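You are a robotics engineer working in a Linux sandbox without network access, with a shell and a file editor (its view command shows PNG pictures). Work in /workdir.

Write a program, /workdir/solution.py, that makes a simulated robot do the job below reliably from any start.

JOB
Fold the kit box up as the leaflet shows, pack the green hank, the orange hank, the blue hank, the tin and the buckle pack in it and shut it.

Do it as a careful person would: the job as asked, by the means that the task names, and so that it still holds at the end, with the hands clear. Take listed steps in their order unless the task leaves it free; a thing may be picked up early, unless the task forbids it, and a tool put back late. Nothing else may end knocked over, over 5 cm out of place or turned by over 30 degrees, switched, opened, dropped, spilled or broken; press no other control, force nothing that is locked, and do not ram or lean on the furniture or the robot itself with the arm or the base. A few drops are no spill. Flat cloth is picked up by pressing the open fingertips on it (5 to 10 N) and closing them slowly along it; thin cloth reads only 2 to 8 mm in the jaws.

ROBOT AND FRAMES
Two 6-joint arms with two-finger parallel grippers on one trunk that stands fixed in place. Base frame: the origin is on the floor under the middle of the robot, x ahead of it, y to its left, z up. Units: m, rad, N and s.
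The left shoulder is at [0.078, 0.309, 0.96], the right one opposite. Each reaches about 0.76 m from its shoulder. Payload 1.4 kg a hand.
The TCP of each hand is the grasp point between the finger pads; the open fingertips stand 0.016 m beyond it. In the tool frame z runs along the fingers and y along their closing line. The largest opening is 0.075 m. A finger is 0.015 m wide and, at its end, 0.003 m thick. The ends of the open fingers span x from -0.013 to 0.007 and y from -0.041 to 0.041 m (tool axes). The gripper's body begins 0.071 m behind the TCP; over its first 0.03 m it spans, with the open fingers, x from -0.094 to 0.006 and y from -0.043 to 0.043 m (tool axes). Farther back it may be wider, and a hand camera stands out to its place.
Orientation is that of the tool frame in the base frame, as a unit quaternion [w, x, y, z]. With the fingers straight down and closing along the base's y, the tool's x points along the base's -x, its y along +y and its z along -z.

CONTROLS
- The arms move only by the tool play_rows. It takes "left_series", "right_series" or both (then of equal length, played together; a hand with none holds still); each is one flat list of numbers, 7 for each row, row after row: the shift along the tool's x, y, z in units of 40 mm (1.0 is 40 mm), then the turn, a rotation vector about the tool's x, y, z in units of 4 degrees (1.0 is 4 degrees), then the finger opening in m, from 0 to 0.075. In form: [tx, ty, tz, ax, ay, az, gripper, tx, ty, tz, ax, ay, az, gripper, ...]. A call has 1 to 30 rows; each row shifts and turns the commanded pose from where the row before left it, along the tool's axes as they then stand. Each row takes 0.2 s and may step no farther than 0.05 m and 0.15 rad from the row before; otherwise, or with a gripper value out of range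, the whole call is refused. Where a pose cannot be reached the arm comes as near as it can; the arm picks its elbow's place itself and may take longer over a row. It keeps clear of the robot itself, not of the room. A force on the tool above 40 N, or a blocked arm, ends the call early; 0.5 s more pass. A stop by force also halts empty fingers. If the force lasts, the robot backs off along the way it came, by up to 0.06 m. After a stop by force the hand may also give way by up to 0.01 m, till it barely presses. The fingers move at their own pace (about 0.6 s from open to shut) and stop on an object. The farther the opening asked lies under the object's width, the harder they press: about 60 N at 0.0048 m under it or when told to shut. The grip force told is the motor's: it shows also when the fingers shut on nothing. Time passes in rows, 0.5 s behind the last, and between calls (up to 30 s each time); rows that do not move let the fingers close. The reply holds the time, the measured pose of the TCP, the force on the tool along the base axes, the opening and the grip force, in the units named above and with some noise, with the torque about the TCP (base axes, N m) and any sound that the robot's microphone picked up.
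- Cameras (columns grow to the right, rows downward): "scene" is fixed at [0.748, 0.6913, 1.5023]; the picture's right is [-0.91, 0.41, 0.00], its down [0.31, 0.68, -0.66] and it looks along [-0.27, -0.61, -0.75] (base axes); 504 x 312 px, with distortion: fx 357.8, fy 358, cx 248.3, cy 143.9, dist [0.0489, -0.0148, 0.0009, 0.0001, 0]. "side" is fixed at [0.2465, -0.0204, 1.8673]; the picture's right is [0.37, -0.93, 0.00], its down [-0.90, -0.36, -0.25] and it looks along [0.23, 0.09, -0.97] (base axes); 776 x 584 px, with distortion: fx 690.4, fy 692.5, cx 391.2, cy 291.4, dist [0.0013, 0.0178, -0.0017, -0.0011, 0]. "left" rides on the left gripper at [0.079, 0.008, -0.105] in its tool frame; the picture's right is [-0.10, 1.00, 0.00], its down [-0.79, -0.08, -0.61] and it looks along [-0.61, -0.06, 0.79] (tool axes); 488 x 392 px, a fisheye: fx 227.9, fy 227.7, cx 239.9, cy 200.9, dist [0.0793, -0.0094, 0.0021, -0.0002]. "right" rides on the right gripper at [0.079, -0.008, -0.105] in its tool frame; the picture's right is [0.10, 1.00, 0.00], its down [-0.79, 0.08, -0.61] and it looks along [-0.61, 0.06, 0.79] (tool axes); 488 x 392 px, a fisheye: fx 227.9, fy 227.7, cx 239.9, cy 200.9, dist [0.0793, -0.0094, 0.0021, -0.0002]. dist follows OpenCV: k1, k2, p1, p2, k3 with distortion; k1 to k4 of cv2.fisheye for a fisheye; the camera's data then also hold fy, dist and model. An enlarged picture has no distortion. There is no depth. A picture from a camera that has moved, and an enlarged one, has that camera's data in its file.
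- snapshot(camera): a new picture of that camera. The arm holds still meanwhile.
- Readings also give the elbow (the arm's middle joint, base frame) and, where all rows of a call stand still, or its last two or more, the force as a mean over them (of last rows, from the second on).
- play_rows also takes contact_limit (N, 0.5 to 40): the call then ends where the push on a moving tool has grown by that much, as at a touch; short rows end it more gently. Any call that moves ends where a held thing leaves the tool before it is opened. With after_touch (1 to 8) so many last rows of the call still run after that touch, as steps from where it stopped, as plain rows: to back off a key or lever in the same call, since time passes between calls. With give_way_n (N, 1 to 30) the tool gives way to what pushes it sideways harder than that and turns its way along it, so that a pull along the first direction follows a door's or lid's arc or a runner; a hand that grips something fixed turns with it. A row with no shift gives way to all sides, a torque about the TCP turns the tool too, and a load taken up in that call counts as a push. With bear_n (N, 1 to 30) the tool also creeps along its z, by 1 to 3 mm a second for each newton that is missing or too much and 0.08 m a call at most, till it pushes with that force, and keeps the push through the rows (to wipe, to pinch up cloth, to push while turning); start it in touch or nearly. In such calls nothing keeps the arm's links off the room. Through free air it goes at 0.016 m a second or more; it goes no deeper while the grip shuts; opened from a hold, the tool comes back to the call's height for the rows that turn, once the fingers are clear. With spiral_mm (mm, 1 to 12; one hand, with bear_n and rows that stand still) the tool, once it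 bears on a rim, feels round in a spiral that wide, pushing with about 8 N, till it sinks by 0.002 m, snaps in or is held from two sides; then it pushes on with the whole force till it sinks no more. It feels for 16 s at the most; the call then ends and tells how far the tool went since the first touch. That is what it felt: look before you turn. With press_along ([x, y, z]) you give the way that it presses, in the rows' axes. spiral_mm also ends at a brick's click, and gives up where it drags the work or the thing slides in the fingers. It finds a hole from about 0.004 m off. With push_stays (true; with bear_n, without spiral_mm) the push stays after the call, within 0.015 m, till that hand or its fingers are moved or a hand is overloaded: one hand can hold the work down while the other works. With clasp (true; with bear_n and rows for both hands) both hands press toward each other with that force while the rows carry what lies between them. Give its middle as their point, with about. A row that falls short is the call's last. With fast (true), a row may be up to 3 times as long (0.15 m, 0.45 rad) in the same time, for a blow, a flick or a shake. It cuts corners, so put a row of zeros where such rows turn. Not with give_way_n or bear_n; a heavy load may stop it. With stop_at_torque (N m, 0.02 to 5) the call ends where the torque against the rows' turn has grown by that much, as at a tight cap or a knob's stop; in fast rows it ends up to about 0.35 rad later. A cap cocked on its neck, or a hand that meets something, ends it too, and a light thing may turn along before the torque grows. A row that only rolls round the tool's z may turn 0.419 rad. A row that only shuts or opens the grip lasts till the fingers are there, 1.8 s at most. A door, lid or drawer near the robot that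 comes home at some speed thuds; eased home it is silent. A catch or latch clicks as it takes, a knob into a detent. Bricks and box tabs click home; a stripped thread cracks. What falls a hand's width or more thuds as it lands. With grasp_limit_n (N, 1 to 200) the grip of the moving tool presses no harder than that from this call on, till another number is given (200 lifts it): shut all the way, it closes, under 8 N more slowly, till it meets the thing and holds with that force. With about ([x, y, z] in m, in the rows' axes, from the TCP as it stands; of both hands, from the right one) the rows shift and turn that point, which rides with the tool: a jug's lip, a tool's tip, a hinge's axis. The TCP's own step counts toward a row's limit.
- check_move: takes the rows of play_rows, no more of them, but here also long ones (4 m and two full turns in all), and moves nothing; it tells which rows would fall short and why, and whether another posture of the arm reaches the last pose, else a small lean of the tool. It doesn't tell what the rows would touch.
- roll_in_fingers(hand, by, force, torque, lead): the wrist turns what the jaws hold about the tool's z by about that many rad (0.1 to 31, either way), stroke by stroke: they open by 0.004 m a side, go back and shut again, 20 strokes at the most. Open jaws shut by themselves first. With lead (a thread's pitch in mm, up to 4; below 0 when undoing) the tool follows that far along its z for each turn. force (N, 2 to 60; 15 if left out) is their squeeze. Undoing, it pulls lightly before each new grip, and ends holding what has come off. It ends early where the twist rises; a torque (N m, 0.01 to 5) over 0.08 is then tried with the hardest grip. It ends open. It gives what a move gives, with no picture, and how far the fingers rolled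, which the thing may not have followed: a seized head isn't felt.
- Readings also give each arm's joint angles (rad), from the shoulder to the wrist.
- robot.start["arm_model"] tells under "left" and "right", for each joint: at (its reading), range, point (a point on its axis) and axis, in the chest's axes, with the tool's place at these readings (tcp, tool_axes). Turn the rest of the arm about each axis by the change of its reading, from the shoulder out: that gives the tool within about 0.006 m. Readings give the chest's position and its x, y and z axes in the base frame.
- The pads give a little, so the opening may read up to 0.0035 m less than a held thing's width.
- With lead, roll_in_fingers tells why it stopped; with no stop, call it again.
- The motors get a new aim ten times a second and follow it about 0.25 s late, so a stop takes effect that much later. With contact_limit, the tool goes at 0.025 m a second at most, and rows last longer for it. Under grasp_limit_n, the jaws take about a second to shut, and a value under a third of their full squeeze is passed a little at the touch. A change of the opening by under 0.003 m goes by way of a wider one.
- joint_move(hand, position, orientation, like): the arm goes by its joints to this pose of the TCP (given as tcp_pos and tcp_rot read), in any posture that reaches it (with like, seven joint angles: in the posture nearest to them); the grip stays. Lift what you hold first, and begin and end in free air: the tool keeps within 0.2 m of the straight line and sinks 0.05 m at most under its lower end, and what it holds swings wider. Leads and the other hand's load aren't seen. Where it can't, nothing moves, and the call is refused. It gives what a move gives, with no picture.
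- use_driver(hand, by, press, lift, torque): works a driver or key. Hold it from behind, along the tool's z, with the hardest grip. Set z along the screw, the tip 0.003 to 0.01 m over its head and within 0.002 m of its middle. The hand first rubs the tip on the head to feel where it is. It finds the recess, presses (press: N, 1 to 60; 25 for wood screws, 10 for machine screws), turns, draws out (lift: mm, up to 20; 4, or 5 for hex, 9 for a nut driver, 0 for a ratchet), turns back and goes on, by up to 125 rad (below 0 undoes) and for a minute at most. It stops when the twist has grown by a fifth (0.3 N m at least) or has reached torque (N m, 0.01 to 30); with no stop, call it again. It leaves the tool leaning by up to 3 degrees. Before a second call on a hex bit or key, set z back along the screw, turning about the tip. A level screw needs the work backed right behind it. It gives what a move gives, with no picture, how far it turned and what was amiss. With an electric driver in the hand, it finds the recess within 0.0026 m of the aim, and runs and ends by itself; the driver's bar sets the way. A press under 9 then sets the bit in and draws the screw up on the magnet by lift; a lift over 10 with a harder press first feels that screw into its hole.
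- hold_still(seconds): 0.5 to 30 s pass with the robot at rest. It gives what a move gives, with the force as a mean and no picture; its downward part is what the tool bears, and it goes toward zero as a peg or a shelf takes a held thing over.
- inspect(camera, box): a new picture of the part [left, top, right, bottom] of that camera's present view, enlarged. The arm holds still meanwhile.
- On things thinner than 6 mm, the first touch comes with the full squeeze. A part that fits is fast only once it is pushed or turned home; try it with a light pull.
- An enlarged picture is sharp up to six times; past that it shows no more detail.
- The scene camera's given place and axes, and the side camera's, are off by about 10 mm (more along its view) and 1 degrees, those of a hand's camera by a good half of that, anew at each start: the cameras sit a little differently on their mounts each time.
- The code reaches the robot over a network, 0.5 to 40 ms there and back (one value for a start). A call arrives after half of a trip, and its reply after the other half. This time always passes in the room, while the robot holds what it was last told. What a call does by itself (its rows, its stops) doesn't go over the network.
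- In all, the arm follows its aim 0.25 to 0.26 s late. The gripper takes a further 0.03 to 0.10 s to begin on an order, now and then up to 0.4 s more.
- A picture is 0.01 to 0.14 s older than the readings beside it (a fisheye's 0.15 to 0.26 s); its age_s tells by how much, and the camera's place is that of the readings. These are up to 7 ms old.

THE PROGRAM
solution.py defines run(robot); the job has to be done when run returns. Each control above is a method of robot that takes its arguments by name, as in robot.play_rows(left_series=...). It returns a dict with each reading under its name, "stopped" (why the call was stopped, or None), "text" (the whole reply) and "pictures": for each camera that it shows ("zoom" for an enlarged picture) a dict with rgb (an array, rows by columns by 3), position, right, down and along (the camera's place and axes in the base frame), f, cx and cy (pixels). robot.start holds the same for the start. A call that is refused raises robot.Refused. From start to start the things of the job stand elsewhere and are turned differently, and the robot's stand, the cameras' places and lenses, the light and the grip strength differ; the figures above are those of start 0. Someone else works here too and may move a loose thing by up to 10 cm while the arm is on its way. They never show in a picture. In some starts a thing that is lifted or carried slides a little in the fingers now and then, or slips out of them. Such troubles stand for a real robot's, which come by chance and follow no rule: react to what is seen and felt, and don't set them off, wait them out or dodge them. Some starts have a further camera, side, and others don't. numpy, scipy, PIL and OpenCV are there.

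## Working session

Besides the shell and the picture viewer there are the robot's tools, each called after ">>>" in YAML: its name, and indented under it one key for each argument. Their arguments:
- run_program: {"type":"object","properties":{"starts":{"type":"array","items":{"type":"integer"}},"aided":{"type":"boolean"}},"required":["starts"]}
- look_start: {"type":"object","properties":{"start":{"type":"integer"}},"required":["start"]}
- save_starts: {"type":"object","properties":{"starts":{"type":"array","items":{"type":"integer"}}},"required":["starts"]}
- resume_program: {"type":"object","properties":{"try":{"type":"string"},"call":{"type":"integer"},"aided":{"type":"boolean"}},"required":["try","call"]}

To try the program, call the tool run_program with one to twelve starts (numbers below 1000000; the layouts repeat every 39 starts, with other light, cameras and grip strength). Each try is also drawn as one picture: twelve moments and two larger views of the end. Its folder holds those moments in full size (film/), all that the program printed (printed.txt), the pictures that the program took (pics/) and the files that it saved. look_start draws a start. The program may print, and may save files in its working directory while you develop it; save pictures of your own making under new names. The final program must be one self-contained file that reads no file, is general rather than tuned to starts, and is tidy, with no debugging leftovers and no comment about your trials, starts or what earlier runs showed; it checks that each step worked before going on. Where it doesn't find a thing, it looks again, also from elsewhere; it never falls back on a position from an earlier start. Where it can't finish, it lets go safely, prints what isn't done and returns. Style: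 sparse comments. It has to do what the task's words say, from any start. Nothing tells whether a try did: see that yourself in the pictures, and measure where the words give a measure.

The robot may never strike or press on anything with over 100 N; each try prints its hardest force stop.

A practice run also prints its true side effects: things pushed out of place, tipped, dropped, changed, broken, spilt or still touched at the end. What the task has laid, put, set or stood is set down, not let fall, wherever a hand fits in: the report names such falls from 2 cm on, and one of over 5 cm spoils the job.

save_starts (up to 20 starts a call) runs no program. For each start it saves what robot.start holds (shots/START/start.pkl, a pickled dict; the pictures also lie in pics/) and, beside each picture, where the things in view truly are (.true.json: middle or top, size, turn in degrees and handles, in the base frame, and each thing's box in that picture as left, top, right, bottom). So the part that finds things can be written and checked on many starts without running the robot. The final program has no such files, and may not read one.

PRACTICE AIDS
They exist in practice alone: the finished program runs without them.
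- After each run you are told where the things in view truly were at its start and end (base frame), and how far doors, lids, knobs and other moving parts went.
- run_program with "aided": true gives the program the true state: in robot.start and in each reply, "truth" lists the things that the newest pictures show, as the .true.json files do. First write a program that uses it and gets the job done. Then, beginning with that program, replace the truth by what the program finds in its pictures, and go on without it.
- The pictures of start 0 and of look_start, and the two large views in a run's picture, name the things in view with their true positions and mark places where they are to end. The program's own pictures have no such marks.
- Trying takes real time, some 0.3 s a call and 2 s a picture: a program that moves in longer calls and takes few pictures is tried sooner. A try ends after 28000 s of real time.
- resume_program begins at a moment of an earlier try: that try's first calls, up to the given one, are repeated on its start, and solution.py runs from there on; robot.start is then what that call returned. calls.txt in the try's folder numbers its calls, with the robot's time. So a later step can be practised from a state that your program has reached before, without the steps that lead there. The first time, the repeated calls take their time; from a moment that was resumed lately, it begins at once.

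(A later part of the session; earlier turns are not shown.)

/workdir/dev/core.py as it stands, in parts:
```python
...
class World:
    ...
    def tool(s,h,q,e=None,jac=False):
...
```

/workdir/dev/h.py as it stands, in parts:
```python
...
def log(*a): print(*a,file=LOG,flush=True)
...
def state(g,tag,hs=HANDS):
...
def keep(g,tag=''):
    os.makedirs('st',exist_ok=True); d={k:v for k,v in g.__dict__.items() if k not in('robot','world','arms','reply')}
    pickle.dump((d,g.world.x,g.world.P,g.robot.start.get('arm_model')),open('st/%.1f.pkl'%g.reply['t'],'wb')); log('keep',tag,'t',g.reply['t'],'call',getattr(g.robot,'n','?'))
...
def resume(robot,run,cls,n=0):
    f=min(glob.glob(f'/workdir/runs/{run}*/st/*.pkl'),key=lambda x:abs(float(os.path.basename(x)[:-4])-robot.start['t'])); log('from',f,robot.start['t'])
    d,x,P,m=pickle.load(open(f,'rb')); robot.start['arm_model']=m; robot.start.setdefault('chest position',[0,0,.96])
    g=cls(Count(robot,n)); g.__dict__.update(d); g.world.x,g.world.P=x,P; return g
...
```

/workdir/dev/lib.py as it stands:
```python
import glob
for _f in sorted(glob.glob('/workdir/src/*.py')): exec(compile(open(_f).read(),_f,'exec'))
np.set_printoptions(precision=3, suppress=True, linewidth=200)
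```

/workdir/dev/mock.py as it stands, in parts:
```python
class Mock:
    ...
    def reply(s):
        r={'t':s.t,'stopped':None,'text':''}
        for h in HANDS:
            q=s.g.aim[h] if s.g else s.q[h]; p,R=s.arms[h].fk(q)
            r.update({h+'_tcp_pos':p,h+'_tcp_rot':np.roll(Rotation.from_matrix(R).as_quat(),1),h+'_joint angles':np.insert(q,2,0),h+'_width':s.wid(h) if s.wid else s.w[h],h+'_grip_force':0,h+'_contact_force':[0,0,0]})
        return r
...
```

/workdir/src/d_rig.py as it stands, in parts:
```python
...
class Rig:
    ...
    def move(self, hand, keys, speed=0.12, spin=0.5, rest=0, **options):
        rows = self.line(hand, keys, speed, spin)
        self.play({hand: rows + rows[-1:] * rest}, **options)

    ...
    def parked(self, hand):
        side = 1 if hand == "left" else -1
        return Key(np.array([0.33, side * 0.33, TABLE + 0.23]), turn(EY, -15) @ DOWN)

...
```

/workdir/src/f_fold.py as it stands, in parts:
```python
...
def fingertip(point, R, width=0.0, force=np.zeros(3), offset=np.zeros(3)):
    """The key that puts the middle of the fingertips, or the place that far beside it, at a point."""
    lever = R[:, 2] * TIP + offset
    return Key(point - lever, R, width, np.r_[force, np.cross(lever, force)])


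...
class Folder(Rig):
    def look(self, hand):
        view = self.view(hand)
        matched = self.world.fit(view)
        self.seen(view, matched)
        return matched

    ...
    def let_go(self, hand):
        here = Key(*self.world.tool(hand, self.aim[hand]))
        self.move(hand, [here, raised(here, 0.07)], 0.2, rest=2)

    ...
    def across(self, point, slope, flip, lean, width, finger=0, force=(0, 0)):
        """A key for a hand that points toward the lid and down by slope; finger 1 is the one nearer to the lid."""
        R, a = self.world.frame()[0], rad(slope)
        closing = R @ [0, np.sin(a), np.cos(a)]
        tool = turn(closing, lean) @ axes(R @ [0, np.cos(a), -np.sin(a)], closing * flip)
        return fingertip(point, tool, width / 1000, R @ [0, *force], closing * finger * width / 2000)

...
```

```bash
cd /workdir; cat src/f_fold.py
```

```text
# A way to do something: its cost, the hand, a function that gives its keys, and the stroke it belongs to.
Plan = namedtuple("Plan", "cost hand keys stroke", defaults=(None,))
# For each wall that lies flat at first: its height, and the middle and half length of its straight edge (mm).
WALLS = {"side": (53, 0, 55), "wing": (45, 227, 22), "flap": (45.4, 0, 55), "top": (58.5, 0, 22)}
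FRONT = ("front wall", "wall top", "inner wall")
PIN_FORCE, PIN_GRIP, HOLD_FORCE = 27, 15, 18
GRIP_FOLD = 132


def fingertip(point, R, width=0.0, force=np.zeros(3), offset=np.zeros(3)):
    """The key that puts the middle of the fingertips, or the place that far beside it, at a point."""
    lever = R[:, 2] * TIP + offset
    return Key(point - lever, R, width, np.r_[force, np.cross(lever, force)])


def raised(key, height):
    return Key(key.p + EZ * height, key.R, key.width)


def backed(key, distance):
    return Key(key.p - key.R[:, 2] * distance, key.R, key.width)


def upright(yaw, lean=0, toward=EX):
    """A hand that points down, turned by yaw, its wrist leaning toward a direction."""
    return turn(np.cross(EZ, toward), lean) @ turn(EZ, yaw) @ DOWN


STANCES = [(lean, upright(yaw, lean, turn(EZ, way) @ EX)) for yaw in range(0, 360, 30)
           for lean, way in [(0, 0), *itertools.product((15, 30), range(0, 360, 90))]]


def crease_frame(world, name, along):
    """A place on a flat panel's crease, the way out from it, and the height of the wall beyond."""
    (R, t), panel = world.frame(), PANELS[name]
    height, middle, half = mm(WALLS[name.split()[-1]])
    origin = panel.pivot * [1, 1, 0] + abs(panel.axis) * (middle + along * half)
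    return R @ origin + t, R @ np.cross(EZ, panel.axis), height


class Stroke:
    """One finger pins the card behind a crease; the other grips the wall's edge and lifts it as the hand tilts.

    Once the wall stands steeply between the fingers, the edge slides on the pad and the closing grip folds it over.
    """

    def __init__(self, world, name, along, flip, lean, tilt):
        self.world, self.name, self.along, self.flip, self.lean, self.tilt = world, name, along, flip, lean, tilt
        self.height, angles = crease_frame(world, name, along)[2], world.angles()
        start = angles[name] + (angles["inner wall"] if name == "wall top" else 0)
        self.first = np.interp(start, (6, 16), (-2.5, 2))
        self.reach = self.height * np.cos(rad(start)) + CARD / 2 * np.sin(rad(start))
        self.rise = self.height * np.sin(rad(start)) - CARD / 2
        self.pin = np.clip(OPEN - self.reach - 0.007, 0.009, 0.04)
        self.shut = max(0.004, self.pin * np.sin(rad(GRIP_FOLD)) / np.sin(rad(GRIP_FOLD - tilt)))

    def stuck_angle(self, tilt):
        shift = self.pin * (np.sin(rad(tilt)) - np.sin(rad(self.first))) - self.reach * np.sin(rad(self.first))
        return tilt + deg(np.arcsin(min(1, (self.rise + CARD / 2 + shift) / self.height)))

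    def slides(self, tilt):
        return self.stuck_angle(tilt) - tilt > 45

    def span(self, tilt):
        stuck = self.pin * np.cos(rad(tilt)) + self.height * np.cos(rad(self.stuck_angle(tilt) - tilt))
        return self.shut if self.slides(tilt) and tilt > 0.6 * self.tilt else stuck

    def key(self, tilt, span, width=None, up=0.0, back=0.0, force=PIN_FORCE):
        crease, out, _ = crease_frame(self.world, self.name, self.along)
        closing = out * np.cos(rad(tilt)) + EZ * np.sin(rad(tilt))
        tool = turn(closing, self.lean) @ axes(out * np.sin(rad(tilt)) - EZ * np.cos(rad(tilt)), closing * self.flip)
        point = crease - out * self.pin + EZ * (CARD + up) - tool[:, 2] * back
        return fingertip(point, tool, span if width is None else width, -EZ * force, -closing * span / 2)

    def keys(self):
        return [self.key(self.first, OPEN, up=self.rise + 0.025, force=0), self.key(self.first, OPEN),
                *(self.key(t, self.span(t)) for t in (self.tilt / 2, self.tilt)),
                self.key(self.tilt * 0.6, OPEN, back=0.05, force=0)]


class Folder(Rig):
    def look(self, hand):
        view = self.view(hand)
        matched = self.world.fit(view)
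        self.seen(view, matched)
        return matched

    def seen(self, view, matched):
        pass

    def trace(self, *_):
        pass

    def wait(self, seconds):
        self.note(self.robot.hold_still(seconds=seconds))

    @contextmanager
    def touching(self, hand):
        """Work on the card, which may shift it; after a stop the hand eases its grip and draws back."""
        entry = self.aim[hand]
        try:
            yield
        except Stopped as why:
            log("stopped", why)
            self.trace("stop", None)
            q, width = self.q[hand], min(OPEN, max(self.opening(hand) + 0.02, 0.035))
            chain = [q, *self.lifted(hand, q)[:2][-1:], entry]
            self.play({hand: [(q, width, np.zeros(6)) for q in [q] * 3 + self.pace(hand, chain, 0.6) + [entry] * 2]})
            self.realign(hand)
        self.world.loosen(0.004, 1.2)

    def at(self, x, y, z):
        """A point given in mm in the box's frame."""
        R, t = self.world.frame()
        return R @ mm([x, y, z]) + t

    def blocks(self, *without):
        return self.obstacles() + slabs({n: p for n, p in self.world.places().items() if n not in without})

    def ranked(self, plans, blocks, beside=None):
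        """The plans that keep clear of joint limits and obstacles, best first, each with its joint angles."""
        waiting = []
        for plan in sorted(plans, key=lambda plan: plan.cost):
            while waiting and waiting[0][0] <= plan.cost:
                yield waiting.pop(0)[1:]
            Q, margin = self.rate(plan.hand, plan.keys(), blocks, beside)
            if margin > 0:
                travel = abs(Q[0, 0] - self.aim[plan.hand]).max()
                waiting.append((plan.cost + 2 * (1 - margin) + 0.2 * travel, plan, Q))
                waiting.sort(key=lambda entry: entry[0])
        for entry in waiting:
            yield entry[1:]

    def choose(self, plans, blocks, what, beside=None):
        for plan, _ in self.ranked(plans, blocks, beside):
            return plan
        raise Trouble(f"no way to reach {what}")

    def lift_edge(self, name):
        plans = []
        for along, flip, lean, tilt in itertools.product((0, -1, 1), (1, -1), (0, -20, 20), (48, 41, 34, 27, 20)):
            stroke = Stroke(self.world, name, along, flip, lean, tilt)
            wanted = 34 if stroke.rise < 0.005 or stroke.pin > 0.032 else 48
            cost = abs(tilt - wanted) / 12 + 0.2 * abs(along) + abs(lean) / 50
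            plans += [Plan(cost, hand, stroke.keys, stroke) for hand in HANDS]
        _, hand, _, stroke = self.choose(plans, self.blocks(name), f"the {name}")
        self.go({hand: stroke.keys()[0], other(hand): self.parked(other(hand))})
        self.look(hand)
        first, slides = stroke.first, stroke.slides(stroke.tilt)
        angle = 0.54 * (120 if slides else stroke.stuck_angle(stroke.tilt)) - 4
        back = stroke.tilt if slides else next(t for t in np.arange(first, 50) if stroke.stuck_angle(t) > angle)
        tilts = [*np.linspace(first, stroke.tilt, 8), *[stroke.tilt] * 8, *np.linspace(stroke.tilt, back, 5)[1:]]
        with self.touching(hand):
            landed = stroke.key(first, OPEN, force=0)
            self.move(hand, [stroke.key(first, OPEN, up=0.006, force=0), landed, landed,
                             stroke.key(first, OPEN, force=22), stroke.key(first, stroke.span(first), 0.02, force=22)],
                      rest=3, grasp_limit_n=11)
            self.trace("gripped", hand, stroke)
            keys = [stroke.key(t, stroke.span(t), stroke.shut) for t in tilts]
            keys += [stroke.key(back, OPEN, force=force) for force in (20, 18, 10, 0)]
            self.play({hand: self.steps(hand, keys)}, grasp_limit_n=PIN_GRIP, fast=True)
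            self.move(hand, [stroke.key(back, OPEN, back=0.035, force=0), stroke.key(15, OPEN, up=0.07, force=0)],
                      0.2, 0.7, rest=2)
        if name == "wall top":
            self.world.expect(name, 0.2 * angle, 3)
            self.world.expect("inner wall", 0.8 * angle, 10)
        else:
            self.world.expect(name, angle, 12)
        self.look(hand)
        self.trace("after", hand)

    def holds(self, spots):
        """Plans to press the card down at one of these spots (mm)."""
        def keys(spot, R):
            return [fingertip(self.at(*spot, 3), R, force=-EZ * HOLD_FORCE)]

        return [Plan(0.15 * i + lean / 60, hand, partial(keys, spot, R))
                for i, spot in enumerate(spots) for lean, R in STANCES for hand in HANDS]

    def pair(self, plans, blocks, spots, what):
        """The best plan for which the other hand can hold the card down, and that hold."""
        holds = [(hold, self.arms[hold.hand].spheres(Q, 0.0))
                 for hold, Q in self.ranked(self.holds(spots), self.blocks())]
        best = np.inf, None, None
        for plan, Q in itertools.islice(self.ranked(plans, blocks), 40):
            if plan.cost > best[0]:
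                break
            spheres = self.arms[plan.hand].spheres(Q, 0.05)
            for hold, theirs in holds:
                if hold.hand != plan.hand and plan.cost + hold.cost < best[0]:
                    gap = sphere_gap(spheres, theirs)
                    cost = plan.cost + hold.cost + max(0, 2 - gap / 0.015)
                    if gap > 0.008 and cost < best[0]:
                        best = cost, plan, hold
        if best[1] is None:
            raise Trouble(f"no way to reach {what} with both hands")
        return best[1:]

    def assisted(self, plans, blocks, spots, what):
        """Takes a hand to the start of the best plan, with the other one pressing the card down."""
        for holder in (h for h in HANDS if self.push[h].any()):
            tip = self.tip(holder)
            if min(norm(self.at(*spot, 3) - tip) for spot in spots) < 0.025:
                beside = np.array([[self.aim[holder]], [self.sent(holder)]])
                for plan, _ in self.ranked([p for p in plans if p.hand != holder and p.cost < 1], blocks, beside):
                    self.go({plan.hand: plan.keys()[0]})
                    self.look(plan.hand)
                    return plan
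            self.let_go(holder)
        plan, hold = self.pair(plans, blocks, spots, what)
        self.go({hold.hand: raised(hold.keys()[0], 0.07), plan.hand: plan.keys()[0]})
        self.look(hold.hand)
        pressed = hold.keys()[0]
        self.move(hold.hand, [raised(pressed, 0.006), raised(pressed, 0), pressed], 0.15)
        self.world.loosen(0.002, 0.5)
        self.look(plan.hand)
        return plan

    def overfold_keys(self, name, goal, along, R):
        """The shut fingers push a half raised wall over, and follow it as it springs back."""
        crease, out, height = crease_frame(self.world, name, along)
        start = self.world.angles()[name]

        def key(angle, gap=0.0, radial=0.0, tangential=0.0):
            a = rad(angle)
            up, on = out * np.cos(a) + EZ * np.sin(a), EZ * np.cos(a) - out * np.sin(a)
            lap = min(0.018, height * np.sin(rad(min(start, 90))) - 0.003)
            beside = height * up + R[:, 2] * lap + out * (0.008 + gap)
            over = (height - lap + 0.002) * up - on * (0.004 + gap)
            share = np.clip((angle - 80) / 40, 0, 1)
            point = crease + EZ * CARD / 2 + beside * (1 - share) + over * share
            return fingertip(point, R, 0.0, on * tangential - up * radial)

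        first = key(start, 0.012)
        keys = [key(a, 0, np.interp(a, (40, 90), (5, 0)), np.interp(a, (start, start + 15, 120, 160), (0, 4, 5, 9)))
                for a in np.linspace(start, goal, 8)]
        last = key(75, 0.006)
        return [raised(first, 0.04), first, *keys, key(135), key(105), last, raised(last, 0.04)]

    def overfold(self, name, goal):
        parent = PANELS[name].parent
        s = np.sign(PANELS[name].pivot[0])
        spots = [(-20 * s, 60), (-20 * s, -60), (-55 * s, 0), (0, 115)] if parent == "base" else \
            [(-20 * s, 160), (-55 * s, 200), (-20 * s, 250), (40, 160), (-40, 160)]
        plans = [Plan(lean / 25 + 0.2 * abs(along), hand, partial(self.overfold_keys, name, goal, along, R))
                 for hand in HANDS for lean, R in STANCES for along in (0, -1, 1)]
        moving = [n for n in PANELS if name in (n, PANELS[n].parent)]
        plan = self.assisted(plans, self.blocks(*moving), spots, f"the {name}")
        hand, keys = plan.hand, plan.keys()
        log("overfold", name, hand, plan.cost, plan.keys.args[2])
        with self.touching(hand):
            self.move(hand, keys[1:5], 0.08)
            self.trace("rising", None)
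            self.move(hand, keys[5:-4], 0.08, rest=12)
            self.trace("over", None)
            self.move(hand, keys[-4:], 0.1, rest=2)
        self.world.expect(name, 0.54 * goal - 3, 15)
        self.look(hand)
        self.trace("after", hand)

    def let_go(self, hand):
        here = Key(*self.world.tool(hand, self.aim[hand]))
        self.move(hand, [here, raised(here, 0.07)], 0.2, rest=2)

    def twist_keys(self, name, flip, outward, sideways):
        """One finger backs the side from within, next to the crease, while the other bends the ear in."""
        (R, t), angles, panel = self.world.frame(), self.world.angles(), PANELS[name]
        s, end = np.sign(panel.outline[0])
        tilt = R @ turn(EX, -end * outward) @ turn(EY, sideways) @ R.T

        def key(ear, gap):
            places = fold({panel.parent: min(angles[panel.parent], 83), name: ear}, R, t)
            (E, a), (F, b) = places[panel.parent], places[name]
            backing, bending = E @ mm([s * 143, end * 70, 3 + gap]) + a, F @ mm([s * 143, end * 121, -gap]) + b
            tool = axes(-tilt[:, 2], flip * (bending - backing))
            width = min(OPEN, abs(tool[:, 1] @ (bending - backing)))
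            return fingertip((backing + bending) / 2, tool, width, offset=tool @ [-0.003, 0, -0.011])

        first, last = key(angles[name], 17 + abs(sideways) / 7), key(30, 15)
        return [backed(first, 0.045), first, *(key(ear, 8) for ear in (20, 45, 70)), last, backed(last, 0.04)]

    def sweep_keys(self, name, flip, outward, sideways):
        """The inner finger sweeps an ear round; then the pair pinches it against the side."""
        (R, t), angles, panel = self.world.frame(), self.world.angles(), PANELS[name]
        s, end = np.sign(panel.outline[0])

        def key(ear, side, radius, width, share):
            E, shift = fold({panel.parent: side, name: ear}, R, t)[name]
            tool = R @ turn(EX, -end * outward * share) @ turn(EY, sideways) @ axes(-EZ, flip * s * EX)
            body = 8 * abs(np.sin(rad(ear))) + 7 * max(0, np.cos(rad(ear)))
            point = E @ mm([s * 122, end * (78.3 + radius), -body]) + shift
            return fingertip(point, tool, width / 1000, offset=-flip * tool[:, 1] * width / 2000)

        sweep = [(50, 90, 45, 50, 0.9), (75, 87, 42, 58, 0.7), (100, 85, 42, 60, 0.45), (125, 85, 42, 52, 0.2),
                 (150, 85, 42, 34, 0), (178, 87, 42, 0, 0)]
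        keys = [key(min(angles[name], 60) - 25, angles[panel.parent], 47, 30, 1), *(key(*row) for row in sweep)]
        keys += [key(140, 89, 38, 29, 0), key(105, 89, 36, 40, 0), key(78, 88, 36, 44, 0)]
        return [raised(keys[0], 0.055), *keys, raised(keys[-1], 0.055)]

    def at_ear(self, name, keys):
        sign = 1 if "front" in name else -1
        spots = [(0, y) for y in ((165, 110, 60) if sign > 0 else (-110, -60))]
        plans = [Plan(abs(sideways) / 20 + outward / 40, hand, partial(keys, name, flip, outward, sideways))
                 for hand in HANDS for flip in (1, -1) for outward in (0, 18, 35)
                 for sideways in (0, -10, 10, -20, 20, -28, 28)]
        plan = self.assisted(plans, self.blocks(name, PANELS[name].parent), spots, f"the {name}")
        log(name, plan.hand, plan.keys.args[1:])
        return plan.hand, plan.keys()

    def fold_ear(self, name):
        side = PANELS[name].parent
        hand, keys = self.at_ear(name, self.twist_keys)
        with self.touching(hand):
            self.move(hand, keys[1:5], 0.1, 0.7, rest=2, grasp_limit_n=15)
            self.trace("twist", hand)
            self.move(hand, keys[5:], 0.15, 0.7)
        self.world.expect(name, 32, 12)
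        self.world.expect(side, self.world.angles()[side], 3)
        self.trace("twisted", hand)
        hand, keys = self.at_ear(name, self.sweep_keys)
        with self.touching(hand):
            self.move(hand, keys[1:-4], 0.1, rest=8, grasp_limit_n=15)
            self.trace("ear", hand)
            self.move(hand, keys[-4:], 0.12, rest=2)
        self.world.expect(name, 86, 12)
        self.world.expect(side, self.world.angles()[side], 3)
        self.trace("ear done", hand)

    def chain(self, x, front, top, inner, reach, depth=0):
        """A point on the inner wall (mm), with the front wall's three creases at these angles."""
        E, t = fold({"front wall": front, "wall top": top, "inner wall": inner}, *self.world.frame())["inner wall"]
        return E @ mm([x, -141.4 - reach, depth]) + t

    def across(self, point, slope, flip, lean, width, finger=0, force=(0, 0)):
        """A key for a hand that points toward the lid and down by slope; finger 1 is the one nearer to the lid."""
        R, a = self.world.frame()[0], rad(slope)
        closing = R @ [0, np.sin(a), np.cos(a)]
        tool = turn(closing, lean) @ axes(R @ [0, np.cos(a), -np.sin(a)], closing * flip)
        return fingertip(point, tool, width / 1000, R @ [0, *force], closing * finger * width / 2000)

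    def lift_keys(self, x, flip, lean, slope):
        """The hand pinches the inner wall and draws the front wall up by it."""
        def key(front, total, width):
            return self.across(self.chain(x, front, (total - front) / 4, (total - front) * 0.75, 30, 1.5),
                               total, flip, lean, width)

        first, last = key(0, slope, 56), key(42, 72, 50)
        keys = [key(front, slope + (95 - slope) * min(1, front / 50), 0) for front in range(0, 91, 15)]
        return [backed(first, 0.06), first, *keys, key(60, 85, 0), key(42, 72, 0), last, backed(last, 0.05)]

    def front_plans(self, keys, slopes):
        return [Plan(abs(lean) / 30 + abs(x) / 40 + i / 2, hand, partial(keys, x, flip, lean, slope))
                for hand in HANDS for flip in (1, -1) for lean in (0, -15, 15, -28, 28) for x in (0, -25, 25)
                for i, slope in enumerate(slopes)]

    def lift_front(self):
        spots = [(x, y) for y in (15, 30) for x in (0, -45, 45)]
        plan = self.assisted(self.front_plans(self.lift_keys, (52, 60)), self.blocks(*FRONT), spots, "the front wall")
        hand, keys = plan.hand, plan.keys()
        log("lift", hand, plan.keys.args)
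        self.move(hand, keys[1:3], 0.08, rest=4, grasp_limit_n=40)
        self.trace("pinched", None)
        self.move(hand, keys[3:5], 0.06)
        self.trace("lift", None)
        self.move(hand, keys[5:9], 0.08, rest=5)
        self.trace("lift", None)
        self.move(hand, [*keys[9:-1], *keys[-2:]], 0.1, rest=2)
        self.world.loosen(0.004, 1.2)
        for name, angle, spread in zip(FRONT, (38, 4, 15), (12, 3, 12)):
            self.world.expect(name, angle, spread)
        self.look(hand)
        self.trace("lifted", hand)

    def roll_keys(self, x, flip, lean, slope):
        """One finger rolls the inner wall over the ears; then the pair pinches it home."""
        front, top, inner = (self.world.angles()[name] for name in FRONT)

        def key(point, slope, width, force=(0, 0)):
            return self.across(point, slope, flip, lean, width, 1, force)

        first = key(self.chain(x, front, top, inner, 30, -22), slope, 30)
        keys = [backed(first, 0.04), first]
        keys += [key(self.chain(x, f, top, inner + 4 * k, 35, -3), slope + (68 - slope) * k / 2, 30 + 12 * k, (2 * k, 0))
                 for k, f in enumerate(np.linspace(front, 88, 3))]
        path = [(-50, 82, 72, 62, (4, -6)), (-41, 62, 78, 72, (0, -12)), (-44, 44, 84, 72, (-4, -14)),
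                (-52, 32, 90, 66, (-8, -10))]
        return keys + [key(self.at(x, y, z), *rest) for y, z, *rest in path]

    def roll_front(self):
        spots = [(x, y) for y in (25, 45, 65) for x in (0, -45, 45)]
        plan = self.assisted(self.front_plans(self.roll_keys, (55, 65)), self.blocks(*FRONT), spots, "the front wall")
        hand, keys = plan.hand, plan.keys()
        log("roll", hand, plan.keys.args)
        x, flip, lean, _ = plan.keys.args
        for part in (keys[1:5], *([k] for k in keys[5:])):
            self.move(hand, part, 0.06, grasp_limit_n=25)
            self.trace("roll", hand)
        def pinch(z, width, force):
            return self.across(self.at(x, -77.5, z), 90, flip, lean, width, 0, (0, -force))

        self.move(hand, [pinch(26, 45, 6), pinch(26, 30, 6), pinch(26, 0, 6)], rest=5, grasp_limit_n=200)
        self.trace("pinch", hand)
        self.move(hand, [pinch(26, 26, 0)] * 2 + [pinch(10, 26, 6)] * 3 + [pinch(10, 0, 4)], rest=6)
        self.trace("deep", hand)
        return hand, pinch
```

```bash
cd /workdir; cat dev/h.py dev/dry.py dev/lg.sh dev/last.py
```

```text
# development harness: logging, checkpoints
import sys,os,pickle,glob,time
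exec(open('/workdir/dev/lib.py').read())
LOG=open('log.txt','a') if 'runs' in os.getcwd() else sys.stdout
def log(*a): print(*a,file=LOG,flush=True)
def save(path,rgb): cv2.imwrite(path,np.ascontiguousarray(rgb[...,::-1]))
def draw(c,places,k=1,col=(0,255,0)):
    im=cv2.resize(c['rgb'],None,fx=k,fy=k,interpolation=cv2.INTER_CUBIC)
    for n,(R,t) in places.items():
        P=np.c_[PANELS[n].outline,np.full(len(PANELS[n].outline),CARD/2)]@R.T+t
        Q=np.concatenate([np.linspace(a,b,8) for a,b in zip(P,np.roll(P,-1,0))])
        u=(project(c,Q)+.5)*k-.5
        cv2.polylines(im,[np.round(u*16).clip(-1e6,1e6).astype(np.int32)],True,col,1,cv2.LINE_AA,4)
    return im
def truth(g):
    T=g.reply.get('truth') or []
    return {t['name'][8:]:round(t['now']) for t in T if 'now' in t and t['name'].startswith('kit') and abs(t['now'])>.6},[(*t['centre'][:2],t['yaw'],t['tilt']) for t in T if t['name']=='kit box']
f1=lambda v:' '.join('%.0f'%x for x in v)
def state(g,tag,hs=HANDS):
    R0,t0=g.world.frame(); out=['%.0f'%g.reply['t'],tag]; o=np.array([0,0,TIP])
    for h in hs:
        p,R=g.pose(h); a,B=g.world.tool(h,g.aim[h])
        out+=[h[0].upper(),'tip',f1(R0.T@(p+R@o-t0)*1e3),'| miss',f1(R0.T@(a+B@o-p-R@o)*1e3),'| F',f1(R0.T@np.array(g.reply[h+'_contact_force'])),'| w %.1f g %.0f'%(g.opening(h)*1e3,g.reply[h+'_grip_force'])]
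    if os.path.exists('/workdir/JE'): out+=['je',deg(g.sent(hs[0])-g.q[hs[0]]).round(1)]
    out+=[l for l in g.reply['text'].split('\n') if 'sound' in l or 'hear' in l or 'short' in l or 'click' in l]
    if 'truth' in g.reply: out+=truth(g)
    log(*out)
def keep(g,tag=''):
    os.makedirs('st',exist_ok=True); d={k:v for k,v in g.__dict__.items() if k not in('robot','world','arms','reply')}
    pickle.dump((d,g.world.x,g.world.P,g.robot.start.get('arm_model')),open('st/%.1f.pkl'%g.reply['t'],'wb')); log('keep',tag,'t',g.reply['t'],'call',getattr(g.robot,'n','?'))
class Count:
    def __init__(s,robot,n): s.robot=robot; s.start=robot.start; s.Refused=robot.Refused; s.n=n; s.t=robot.start['t']
    def __getattr__(s,name):
        f=getattr(s.robot,name)
        def call(**k):
            r=f(**k); s.n+=1; return r
        return call
def resume(robot,run,cls,n=0):
    f=min(glob.glob(f'/workdir/runs/{run}*/st/*.pkl'),key=lambda x:abs(float(os.path.basename(x)[:-4])-robot.start['t'])); log('from',f,robot.start['t'])
    d,x,P,m=pickle.load(open(f,'rb')); robot.start['arm_model']=m; robot.start.setdefault('chest position',[0,0,.96])
    g=cls(Count(robot,n)); g.__dict__.update(d); g.world.x,g.world.P=x,P; return g
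NS=[0]
def show(g,v,k=1):
    NS[0]+=1; os.makedirs('my',exist_ok=True); save('my/%03d.png'%NS[0],draw(g.world.camera(v)[0],g.world.places(),k))
    pickle.dump((v,g.world.x,g.world.P,g.reply.get('truth')),open('my/%03d.pkl'%NS[0],'wb'))
def peek(g,at,half=50,cam='side'):
    c=pickle.load(open('/workdir/shots/%d/start.pkl'%int(os.getcwd().split('start')[-1].split('_')[0]),'rb'))['pictures'][cam]; R0,t0=g.world.frame()
    u=project(c,R0@mm(at)+t0); H,W=c['rgb'].shape[:2]; hy=half*H/W; x=np.clip(u[0],half,W-half); y=np.clip(u[1],hy,H-hy)
    z=g.robot.inspect(camera=cam,box=[int(x-half),int(y-hy),int(x+half),int(y+hy)])['pictures']['zoom']
    NS[0]+=1; os.makedirs('my',exist_ok=True); save('my/%03d.png'%NS[0],z['rgb'])
class Dev(Folder):
    def seen(s,v,m): show(s,v); log('  look',NS[0],v['hand'],'%.2f'%m,{k:round(a) for k,a in s.world.angles().items() if abs(a)>1},s.world.x[BOX:BOX+3]*[1e3,1e3,57.3])
    def trace(s,tag,h,*a):
        if a and isinstance(a[0],Stroke): k=a[0]; log('  stroke',k.name,'flip',k.flip,'lean',k.lean,'tilt',k.tilt,'along',k.along,'pin %.1f shut %.1f'%(k.pin*1e3,k.shut*1e3))
        state(s,tag,[h] if h else HANDS)
def calib(g,b):
    w=g.world; w.x[BOX:BOX+3]=b
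    for k,(p,yaw,pitch,roll) in enumerate([([.36,.2,.95],35,0,0),([.46,.17,.86],0,28,17),([.42,.16,.84],75,6,-17)]):
        g.go({h:Key(np.array(p)*[1,sg,1]+[0,.03,0],turn(EZ,-sg*yaw)@expm(rad([sg*roll,-pitch,0]))@DOWN,OPEN) for h,sg in zip(HANDS,(1,-1))})
        for h in HANDS:
            v=g.view(h); w.see_fingertips(v); g.seen(v,w.fit(v))
def zoomhand(g,h,box=(150,120,330,260)):
    z=g.robot.inspect(camera=h,box=list(box))['pictures']['zoom']; NS[0]+=1; os.makedirs('my',exist_ok=True); save('my/%03d.png'%NS[0],z['rgb'])
def spy(g,h,c,at,half=40):
    R0,t0=g.world.frame(); u=project(c,R0@mm(at)+t0); x=np.clip(u[0],half,488-half); y=np.clip(u[1],half*.7,392-half*.7); zoomhand(g,h,[int(x-half),int(y-half*.7),int(x+half),int(y+half*.7)])
def bk(g,tip,z,y,w=0.,F=(0,0,0)):
    R0,t0=g.world.frame(); return fingertip(R0@mm(tip)+t0,R0@axes(np.array(z,float),np.array(y,float)),w,R0@np.array(F,float))
import sys,os
exec(open('/workdir/solution.py').read()); exec(open('/workdir/dev/mock.py').read())
os.makedirs('/tmp/dry',exist_ok=True); os.chdir('/tmp/dry')
World.fit=lambda *a,**k:100; World.see_fingertips=lambda *a:None; show=peek=spy=zoomhand=lambda *a,**k:None
if len(sys.argv)>2:
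    def resume(robot,run,cls,n=0):
        d,x,P,mod=pickle.load(open(glob.glob(f'/workdir/runs/{run}*/st/{sys.argv[2]}.pkl')[0],'rb'))
        g=cls(Count(robot,n)); g.__dict__.update(d); g.world.x,g.world.P=x,P; robot.g=g
        for h in HANDS: robot.pose[h]=g.arms[h].fk(g.sent(h))
        return g
m=Mock(int(sys.argv[1])); t=time.time(); run(m); print('t',m.t,'calls',m.n,'cpu',time.time()-t)
#!/bin/bash
# compact log of the last (or given) run
d=$(ls -d /workdir/runs/$1* | tail -1); echo $d
grep -v "${V:-  look}" $d/log.txt | sed "s/'//g; s/right /R/g; s/left /L/g; s/front /f/g; s/back /b/g; s/[A-Za-z ]*: -\?1[,}] \?//g" | cut -c1-${W:-250}
import sys,glob,os; sys.path.insert(0,'/workdir/dev')
from base import *
a=sys.argv[1:]; d=sorted(glob.glob('/workdir/runs/'+os.environ.get('R','')+'*'))[-1]; print(d)
if os.path.exists(d+'/log.txt') and not os.environ.get('Q'): print(open(d+'/log.txt').read()[-7000:])
f=sorted(glob.glob(d+'/my/*.png'))
if a: f=eval('f[%s]'%a[0])
if os.path.exists('/workdir/pics/a.png'): os.remove('/workdir/pics/a.png')
if f: sheet([cv2.imread(x)[...,::-1] for x in f],int(a[1]) if len(a)>1 else 4,'/workdir/pics/a.png',float(a[2]) if len(a)>2 else 1)
```

```bash
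cd /workdir; cat dev/lib.py dev/mock.py; sed -n 1,70p dev/base.py; ls runs/046_start10 runs/045_start10 runs/045_start10/st; dev/lg.sh 046
```

```text
import glob
for _f in sorted(glob.glob('/workdir/src/*.py')): exec(compile(open(_f).read(),_f,'exec'))
np.set_printoptions(precision=3, suppress=True, linewidth=200)
class Mock:
    class Refused(Exception): pass
    def __init__(s,n):
        s.start=pickle.load(open(f'/workdir/shots/{n}/start.pkl','rb')); s.t=0; s.n=0
        s.arms={h:Arm(s.start['arm_model'][h],np.array(s.start['chest position'])) for h in HANDS}
        s.q={h:np.array(s.start[h+'_joint angles'])[JOINTS] for h in HANDS}; s.w={h:OPEN for h in HANDS}; s.pose={}; s.g=None; s.wid=None
        for h in HANDS:
            s.pose[h]=np.array(s.start[h+'_tcp_pos']),Rotation.from_quat(np.roll(s.start[h+'_tcp_rot'],-1)).as_matrix()
    def reply(s):
        r={'t':s.t,'stopped':None,'text':''}
        for h in HANDS:
            q=s.g.aim[h] if s.g else s.q[h]; p,R=s.arms[h].fk(q)
            r.update({h+'_tcp_pos':p,h+'_tcp_rot':np.roll(Rotation.from_matrix(R).as_quat(),1),h+'_joint angles':np.insert(q,2,0),h+'_width':s.wid(h) if s.wid else s.w[h],h+'_grip_force':0,h+'_contact_force':[0,0,0]})
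        return r
    def play_rows(s,**k):
        s.n+=1
        for h in HANDS:
            if h+'_series' not in k: continue
            rows=np.reshape(k[h+'_series'],(-1,7)); assert len(rows)<=30; f=3 if k.get('fast') else 1
            for r in rows:
                assert norm(r[:3])*.04<=.05*f and norm(r[3:6])*rad(4)<=.15*f and 0<=r[6]<=.075,r
                p,R=s.pose[h]; s.pose[h]=p+R@r[:3]*.04,R@expm(r[3:6]*rad(4)); s.w[h]=r[6]
                q,room=s.arms[h].ik(*s.pose[h]); s.q[h]=q[0]; L=s.arms[h].limits
                if (q<L[:,0]-.01).any() or (q>L[:,1]+.01).any(): print('LIMIT',h,q)
        s.t+=.5+.2*len(rows); return s.reply()
    def hold_still(s,seconds): s.t+=seconds; return s.reply()
    def snapshot(s,camera):
        c=dict(s.start['pictures'][camera]); c['rgb']=c['rgb']*0; return {**s.reply(),'pictures':{camera:c}}
    def check_move(s,**k): return {'text':'every row is in reach'}
    def joint_move(s,hand,position,orientation,like=None):
        s.pose[hand]=np.array(position),Rotation.from_quat(np.roll(orientation,-1)).as_matrix(); s.t+=1; return s.reply()
import numpy as np, cv2, pickle, time, os, json
from scipy.spatial.transform import Rotation as Rot
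np.set_printoptions(precision=4, suppress=True, linewidth=200)
def Rq(q): return Rot.from_quat([q[1],q[2],q[3],q[0]]).as_matrix()
def qR(R):
    x,y,z,w=Rot.from_matrix(R).as_quat(); return [float(w),float(x),float(y),float(z)]
def expm(v): return cv2.Rodrigues(np.asarray(v,float))[0]
def logm(R): return Rot.from_matrix(R).as_rotvec()
def unit(v): v=np.asarray(v,float); return v/np.linalg.norm(v)
def frame(z,y):
    z=unit(z); y=np.asarray(y,float); y=unit(y-z*(y@z)); return np.c_[np.cross(y,z),y,z]
def Rz(a): return expm([0,0,a])
rad=np.radians; deg=np.degrees
J=[0,1,3,4,5,6]
class Kin:
    def __init__(s,m,chest=(0,0,.96)):
        s.q0=np.array(m['at'])[J]; s.lim=np.array(m['range'])[J]
        s.pt=np.array(m['point'])[J]+chest; s.ax=np.array([unit(a) for a in np.array(m['axis'])[J]])
        s.p=np.array(m['tcp'])+chest; A=np.array(m['tool_axes']).T; u,_,v=np.linalg.svd(A); s.R=u@v
    def fk(s,q,full=False):
        R=np.eye(3); t=np.zeros(3); P=[];A=[]
        for i in range(6):
            P.append(R@s.pt[i]+t); A.append(R@s.ax[i])
            E=expm(s.ax[i]*(q[i]-s.q0[i])); t=t+R@(s.pt[i]-E@s.pt[i]); R=R@E
        p=R@s.p+t; R=R@s.R
        if full: return p,R,np.array(P),np.array(A)
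        return p,R
    def jac(s,q):
        p,R,P,A=s.fk(q,True); return p,R,np.vstack([np.cross(A,p-P).T,A.T])
    def ik(s,p,R,q=None,n=40):
        q=np.array(s.q0 if q is None else q,float)
        for _ in range(n):
            a,B,Jm=s.jac(q); e=np.r_[p-a,.2*logm(R@B.T)]
            if np.linalg.norm(e)<2e-4: break
            Jm[3:]*=.2
            d=Jm.T@np.linalg.solve(Jm@Jm.T+1e-4*np.eye(6),e)
            q=np.clip(q+d*min(1,.5/np.abs(d).max()),s.lim[:,0],s.lim[:,1])
        return q,np.linalg.norm(e)
def project(c,P):
    P=np.asarray(P,float); Q=(P-c['position'])@np.array([c['right'],c['down'],c['along']]).T
    x,y,z=Q[...,0],Q[...,1],Q[...,2]
    if c.get('model')=='fisheye':
        r=np.hypot(x,y)+1e-12; t=np.arctan2(r,z); k=c['dist']; t2=t*t
        d=t*(1+t2*(k[0]+t2*(k[1]+t2*(k[2]+t2*k[3]))))/r; u,v=x*d,y*d
    else:
        z=np.maximum(z,1e-3); u,v=x/z,y/z
        if 'dist' in c:
            k=c['dist']; r2=u*u+v*v; g=1+r2*(k[0]+r2*(k[1]+r2*k[4]))
            u,v=u*g+2*k[2]*u*v+k[3]*(r2+2*u*u), v*g+k[2]*(r2+2*v*v)+2*k[3]*u*v
    return np.stack([c['f']*u+c['cx'],c.get('fy',c['f'])*v+c['cy']],-1)
def loadpic(path):
    c=json.load(open(path+'.json')); c={k:(np.array(v,float) if isinstance(v,list) else v) for k,v in c.items()}
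    c['rgb']=cv2.imread(path+'.png')[...,::-1].copy(); return c
def save(path,rgb): cv2.imwrite(path,np.ascontiguousarray(rgb[...,::-1]))
def sheet(ims,cols,path,scale=1):
    ims=[cv2.resize(i,None,fx=scale,fy=scale,interpolation=cv2.INTER_AREA if scale<1 else cv2.INTER_CUBIC) for i in ims]
    h=max(i.shape[0] for i in ims); w=max(i.shape[1] for i in ims); n=-(-len(ims)//cols)
    W=np.full((n*h,cols*w,3),255,np.uint8)
    for k,i in enumerate(ims):
        W[k//cols*h:k//cols*h+i.shape[0],k%cols*w:k%cols*w+i.shape[1]]=i
        cv2.putText(W,str(k),(k%cols*w+3,k//cols*h+14),0,.5,(255,0,0),1)
    save(path,W)
def zoom(robot,name,c,P,half):
    u=project(c,P); H,W=c['rgb'].shape[:2]; hy=half*H/W if name in('side','scene') else half
    x=np.clip(u[0],half,W-half); y=np.clip(u[1],hy,H-hy)
    return robot.inspect(camera=name,box=[int(x-half),int(y-hy),int(x+half),int(y+hy)])['pictures']['zoom']
runs/045_start10:
calls.txt
film.png
log.txt
my
printed.txt
solution.py
st

runs/045_start10/st:
344.6.pkl

runs/046_start10:
calls.txt
film.png
log.txt
my
printed.txt
solution.py
/workdir/runs/046_start10
from /workdir/runs/045_start10/st/344.6.pkl 344.6
346 top 8 L tip 80 -78 54 | miss 5 -1 2 | F -4 1 11 | w 0.1 g 19 R tip 2 -80 31 | miss -2 1 -0 | F 2 0 6 | w 8.5 g 16 {wall top: 60, inner wall: 120, fwall: 90, Lfear: 90, Rside: 88, Lside: 88, Rbear: 85, Lbear: 89} [(0.426, -0.032, -6.0, 0)]
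348 top 15 L tip 79 -78 50 | miss 6 -1 6 | F 1 -1 15 | w 0.1 g 19 R tip 2 -80 31 | miss -2 1 -0 | F 2 1 7 | w 8.5 g 16 {wall top: 60, inner wall: 119, fwall: 90, Lfear: 90, Rside: 88, Lside: 88, Rbear: 85, Lbear: 89} [(0.426, -0.032, -6.0, 0)]
351 grip 9 L tip 79 -78 49 | miss 6 -1 7 | F 1 -1 16 | w 0.1 g 19 R tip 0 -80 28 | miss -0 1 1 | F 3 1 15 | w 9.0 g 13 {wall top: 67, inner wall: 113, fwall: 90, Rfear: 90, Lfear: 90, Rside: 88, Lside: 88, Rbear: 85, Lbear: 89} [(0.426, -0.032, -6.0,
353 grip 6 L tip 78 -75 41 | miss 7 -4 15 | F -1 1 16 | w 0.1 g 19 R tip -2 -81 22 | miss 2 2 7 | F 2 0 11 | w 9.6 g 7 {inner wall: 104, fwall: 90, wall top: 76, Rfear: 90, Rside: 89, Lfear: 90, Lside: 89, Rbear: 85, Lbear: 89} [(0.426, -0.032, -6.0,
356 grip 4 L tip 78 -75 41 | miss 7 -4 15 | F -2 2 16 | w 0.1 g 19 R tip -2 -81 22 | miss 2 2 7 | F 3 1 11 | w 9.6 g 8 {inner wall: 104, fwall: 90, wall top: 76, Rfear: 90, Rside: 89, Lfear: 90, Lside: 89, Rbear: 85, Lbear: 89} [(0.426, -0.032, -6.0,
357 top 18 L tip 77 -74 39 | miss 8 -5 16 | F 5 -0 16 | w 0.1 g 18 R tip -2 -81 22 | miss 2 2 7 | F 3 0 10 | w 9.6 g 7 {inner wall: 104, fwall: 90, wall top: 76, Rfear: 90, Rside: 89, Lfear: 90, Lside: 89, Rbear: 85, Lbear: 89} [(0.426, -0.032, -6.0,
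360 open L tip 77 -75 40 | miss 8 -4 16 | F 4 -1 16 | w 0.1 g 19 R tip -8 -85 19 | miss 8 6 10 | F -0 -1 -3 | w 20.3 g 0 {fwall: 90, inner wall: 107, wall top: 72, Rfear: 90, Lfear: 90, Rside: 89, Lside: 88, Rbear: 85, Lbear: 89} [(0.425, -0.033, -6.
```

View /workdir/start0/pics/000_side.png

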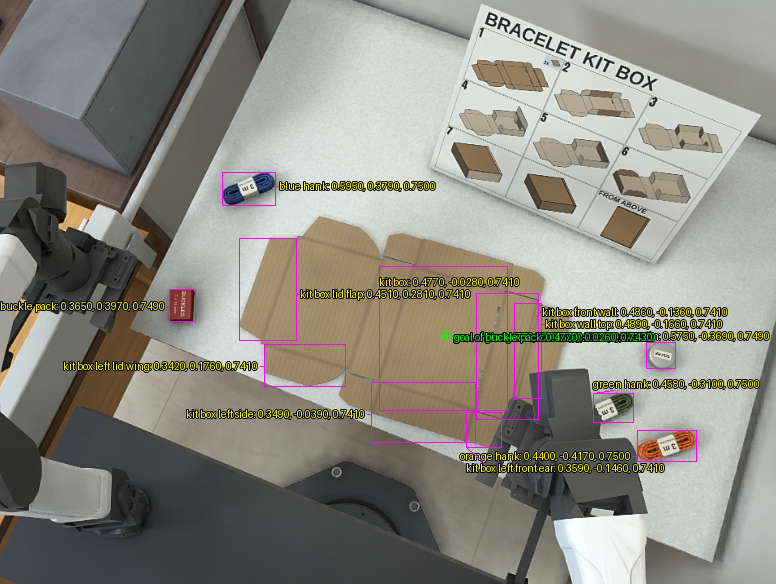

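View /workdir/start0/pics/000_scene.png

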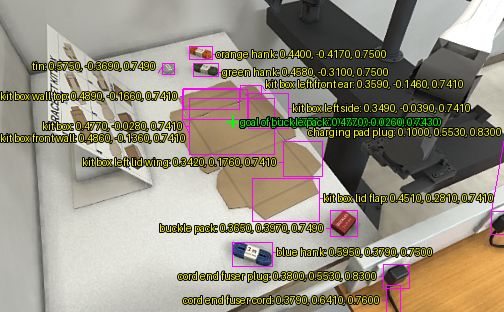

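```bash
cd /workdir; tail -12 runs/046_start10/calls.txt | cut -c1-200; cat runs/046_start10/printed.txt | tail -5
cat > solution.py <<'E'
exec(open('/workdir/dev/h.py').read())
def run(robot):
    g=resume(robot,'045',Dev,181); h='right'; o='left'
    def key(F,lean=-15): return g.across(g.at(0,-79,29),90,1,lean,0,0,(0,-F))
    R=g.world.tool(o,g.aim[o])[1]
    def top(F): g.move(o,[fingertip(g.at(85,-79,56),R,0.,-EZ*F)],rest=3); state(g,'top %d'%F)
    try:
      for G,F in ((9,16),(6,16),(6,22),(4,22)):
          g.move(h,[key(F)],rest=10,grasp_limit_n=G); state(g,'grip %d %d'%(G,F)); log(g.reply['text'][-300:])
      g.move(h,[key(8)],rest=0)
      g.move(h,[key(0)._replace(width=.03)]*3,rest=3); state(g,'open')
      g.let_go(h); state(g,'off'); g.look(h)
      g.go({o:g.parked(o)})
      for x in (0,56,-56):
        Rr=key(0).R
        g.go({h:fingertip(g.at(x,-78,90),Rr)})
        g.move(h,[fingertip(g.at(x,-78,58),Rr),fingertip(g.at(x,-78,55),Rr,0.,-EZ*25)],rest=4); state(g,'press %d'%x); log(g.reply['text'][-300:])
        g.let_go(h); state(g,'off')
      keep(g)
    except Trouble as e: log(e)
E
python3 dev/dry.py 10 344.6 | tail -3 | cut -c1-200
```

```text
179 342.7 s snapshot
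180 343.9 s play_rows
181 344.6 s play_rows
182 346.1 s play_rows
183 347.6 s play_rows
184 347.7 s inspect
185 350.6 s play_rows
186 353.4 s play_rows
187 356.1 s play_rows
188 357.4 s play_rows
189 357.4 s inspect
190 359.8 s play_rows
38 off L tip -111 343 215 | miss -0 -0 0 | F 0 0 0 | w 0.0 g 0 R tip -56 -78 125 | miss -0 0 0 | F 0 0 0 | w 0.0 g 0
keep  t 37.5 call 199
t 37.5 calls 17 cpu 0.2031092643737793
```

>>> resume_program:
  try: "045_start10"
  call: 181
  aided: true

```text
start 10: the program ran to its end; ended at 384 s after 18 calls; force stops 0; side effects: kit front is still touched; kit inner is still touched; picture: runs/047_start10/film.png
truly, at the start (base frame, m): kit box middle [0.41, -0.068, 0.741], turned 4.0 degrees; green hank middle [0.61, -0.254, 0.75], turned 169.0 degrees; kit box inside top [0.41, -0.066, 0.743], turned 4.0 degrees; orange hank middle [0.394, -0.451, 0.75], turned 175.0 degrees; blue hank middle [0.473, 0.386, 0.75], turned 14.0 degrees; tin middle [0.353, -0.39, 0.749], turned 160.0 degrees; buckle pack middle [0.289, 0.377, 0.749], turned -29.0 degrees; cord end fuser plug middle [0.28, 0.553, 0.83], turned 180.0 degrees; kit box left front ear middle [0.29, -0.185, 0.741], turned to -0.0 degrees (shut 90.0, open 0.0); kit box inner wall middle [0.422, -0.235, 0.741], turned to -0.0 degrees (shut 90.0, open 0.0); kit box wall top middle [0.42, -0.206, 0.741], turned to -0.0 degrees (shut 90.0, open 0.0); top right parts cabinet drawer middle [0.495, 0.665, 0.904], slid to 0.0 (shut 0.0, open 0.125); kit box front wall middle [0.418, -0.176, 0.741], turned to -0.0 degrees (shut 90.0, open 0.0); middle right parts cabinet drawer middle [0.495, 0.665, 0.84], slid to 0.0 (shut 0.0, open 0.125); kit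 box left side middle [0.282, -0.078, 0.741], turned to 0.0 degrees (shut 90.0, open 0.0); cord end fuser cord middle [0.279, 0.641, 0.76]
truly, at the end (base frame, m): kit box middle [0.392, -0.03, 0.857], turned -6.0 degrees; green hank middle [0.61, -0.254, 0.75], turned 169.0 degrees; kit box inside top [0.393, -0.028, 0.859], turned -6.0 degrees; orange hank middle [0.394, -0.451, 0.75], turned 175.0 degrees; blue hank middle [0.473, 0.386, 0.75], turned 14.0 degrees; tin middle [0.353, -0.39, 0.749], turned 160.0 degrees; buckle pack middle [0.289, 0.377, 0.749], turned -29.0 degrees; kit box front wall middle [0.382, -0.11, 0.885], turned to 90.5 degrees (shut 90.0, open 0.0); kit box inner wall middle [0.383, -0.104, 0.888], turned to 119.9 degrees (shut 90.0, open 0.0); kit box wall top middle [0.381, -0.107, 0.913], turned to 59.5 degrees (shut 90.0, open 0.0); kit box left front ear middle [0.31, -0.099, 0.881], turned to 90.0 degrees (shut 90.0, open 0.0); kit box right front ear middle [0.455, -0.115, 0.89], turned to 90.0 degrees (shut 90.0, open 0.0); kit box left side middle [0.289, -0.019, 0.877], turned to 87.9 degrees (shut 90.0, open 0.0); kit box right side middle [0.493, -0.04, 0.89], turned to 87.9 degrees (shut 90.0, open 0.0); kit box lid flap middle [0.426, 0.278, 0.843], turned to 1.3 degrees (shut 90.0, open 0.0); kit box left back ear middle [0.327, 0.057, 0.879], turned to 87.7 degrees (shut 90.0, open 0.0)
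truly, parts that move: kit box left front ear turns from 90 (shut) to 0 (open) degrees: -0 at the start, -0.4 to 171.1 on the way, 90 at the end; kit box inner wall turns from 90 (shut) to 0 (open) degrees: -0 at the start, -0.1 to 124.3 on the way, 119.9 at the end; kit box wall top turns from 90 (shut) to 0 (open) degrees: -0 at the start, -0.4 to 60.5 on the way, 59.5 at the end; top right parts cabinet drawer slides from 0 (shut) to 125 (open) mm: 0 at the start, 0 to 0 on the way, 0 at the end; kit box front wall turns from 90 (shut) to 0 (open) degrees: -0 at the start, -1.8 to 90.6 on the way, 90.5 at the end; middle right parts cabinet drawer slides from 0 (shut) to 125 (open) mm: 0 at the start, 0 to 0 on the way, 0 at the end; kit box left side turns from 90 (shut) to 0 (open) degrees: 0 at the start, 0 to 88 on the way, 87.9 at the end; kit box lid flap turns from 90 (shut) to 0 (open) degrees: 0 at the start, 0 to 1.3 on the way, 1.3 at the end
```

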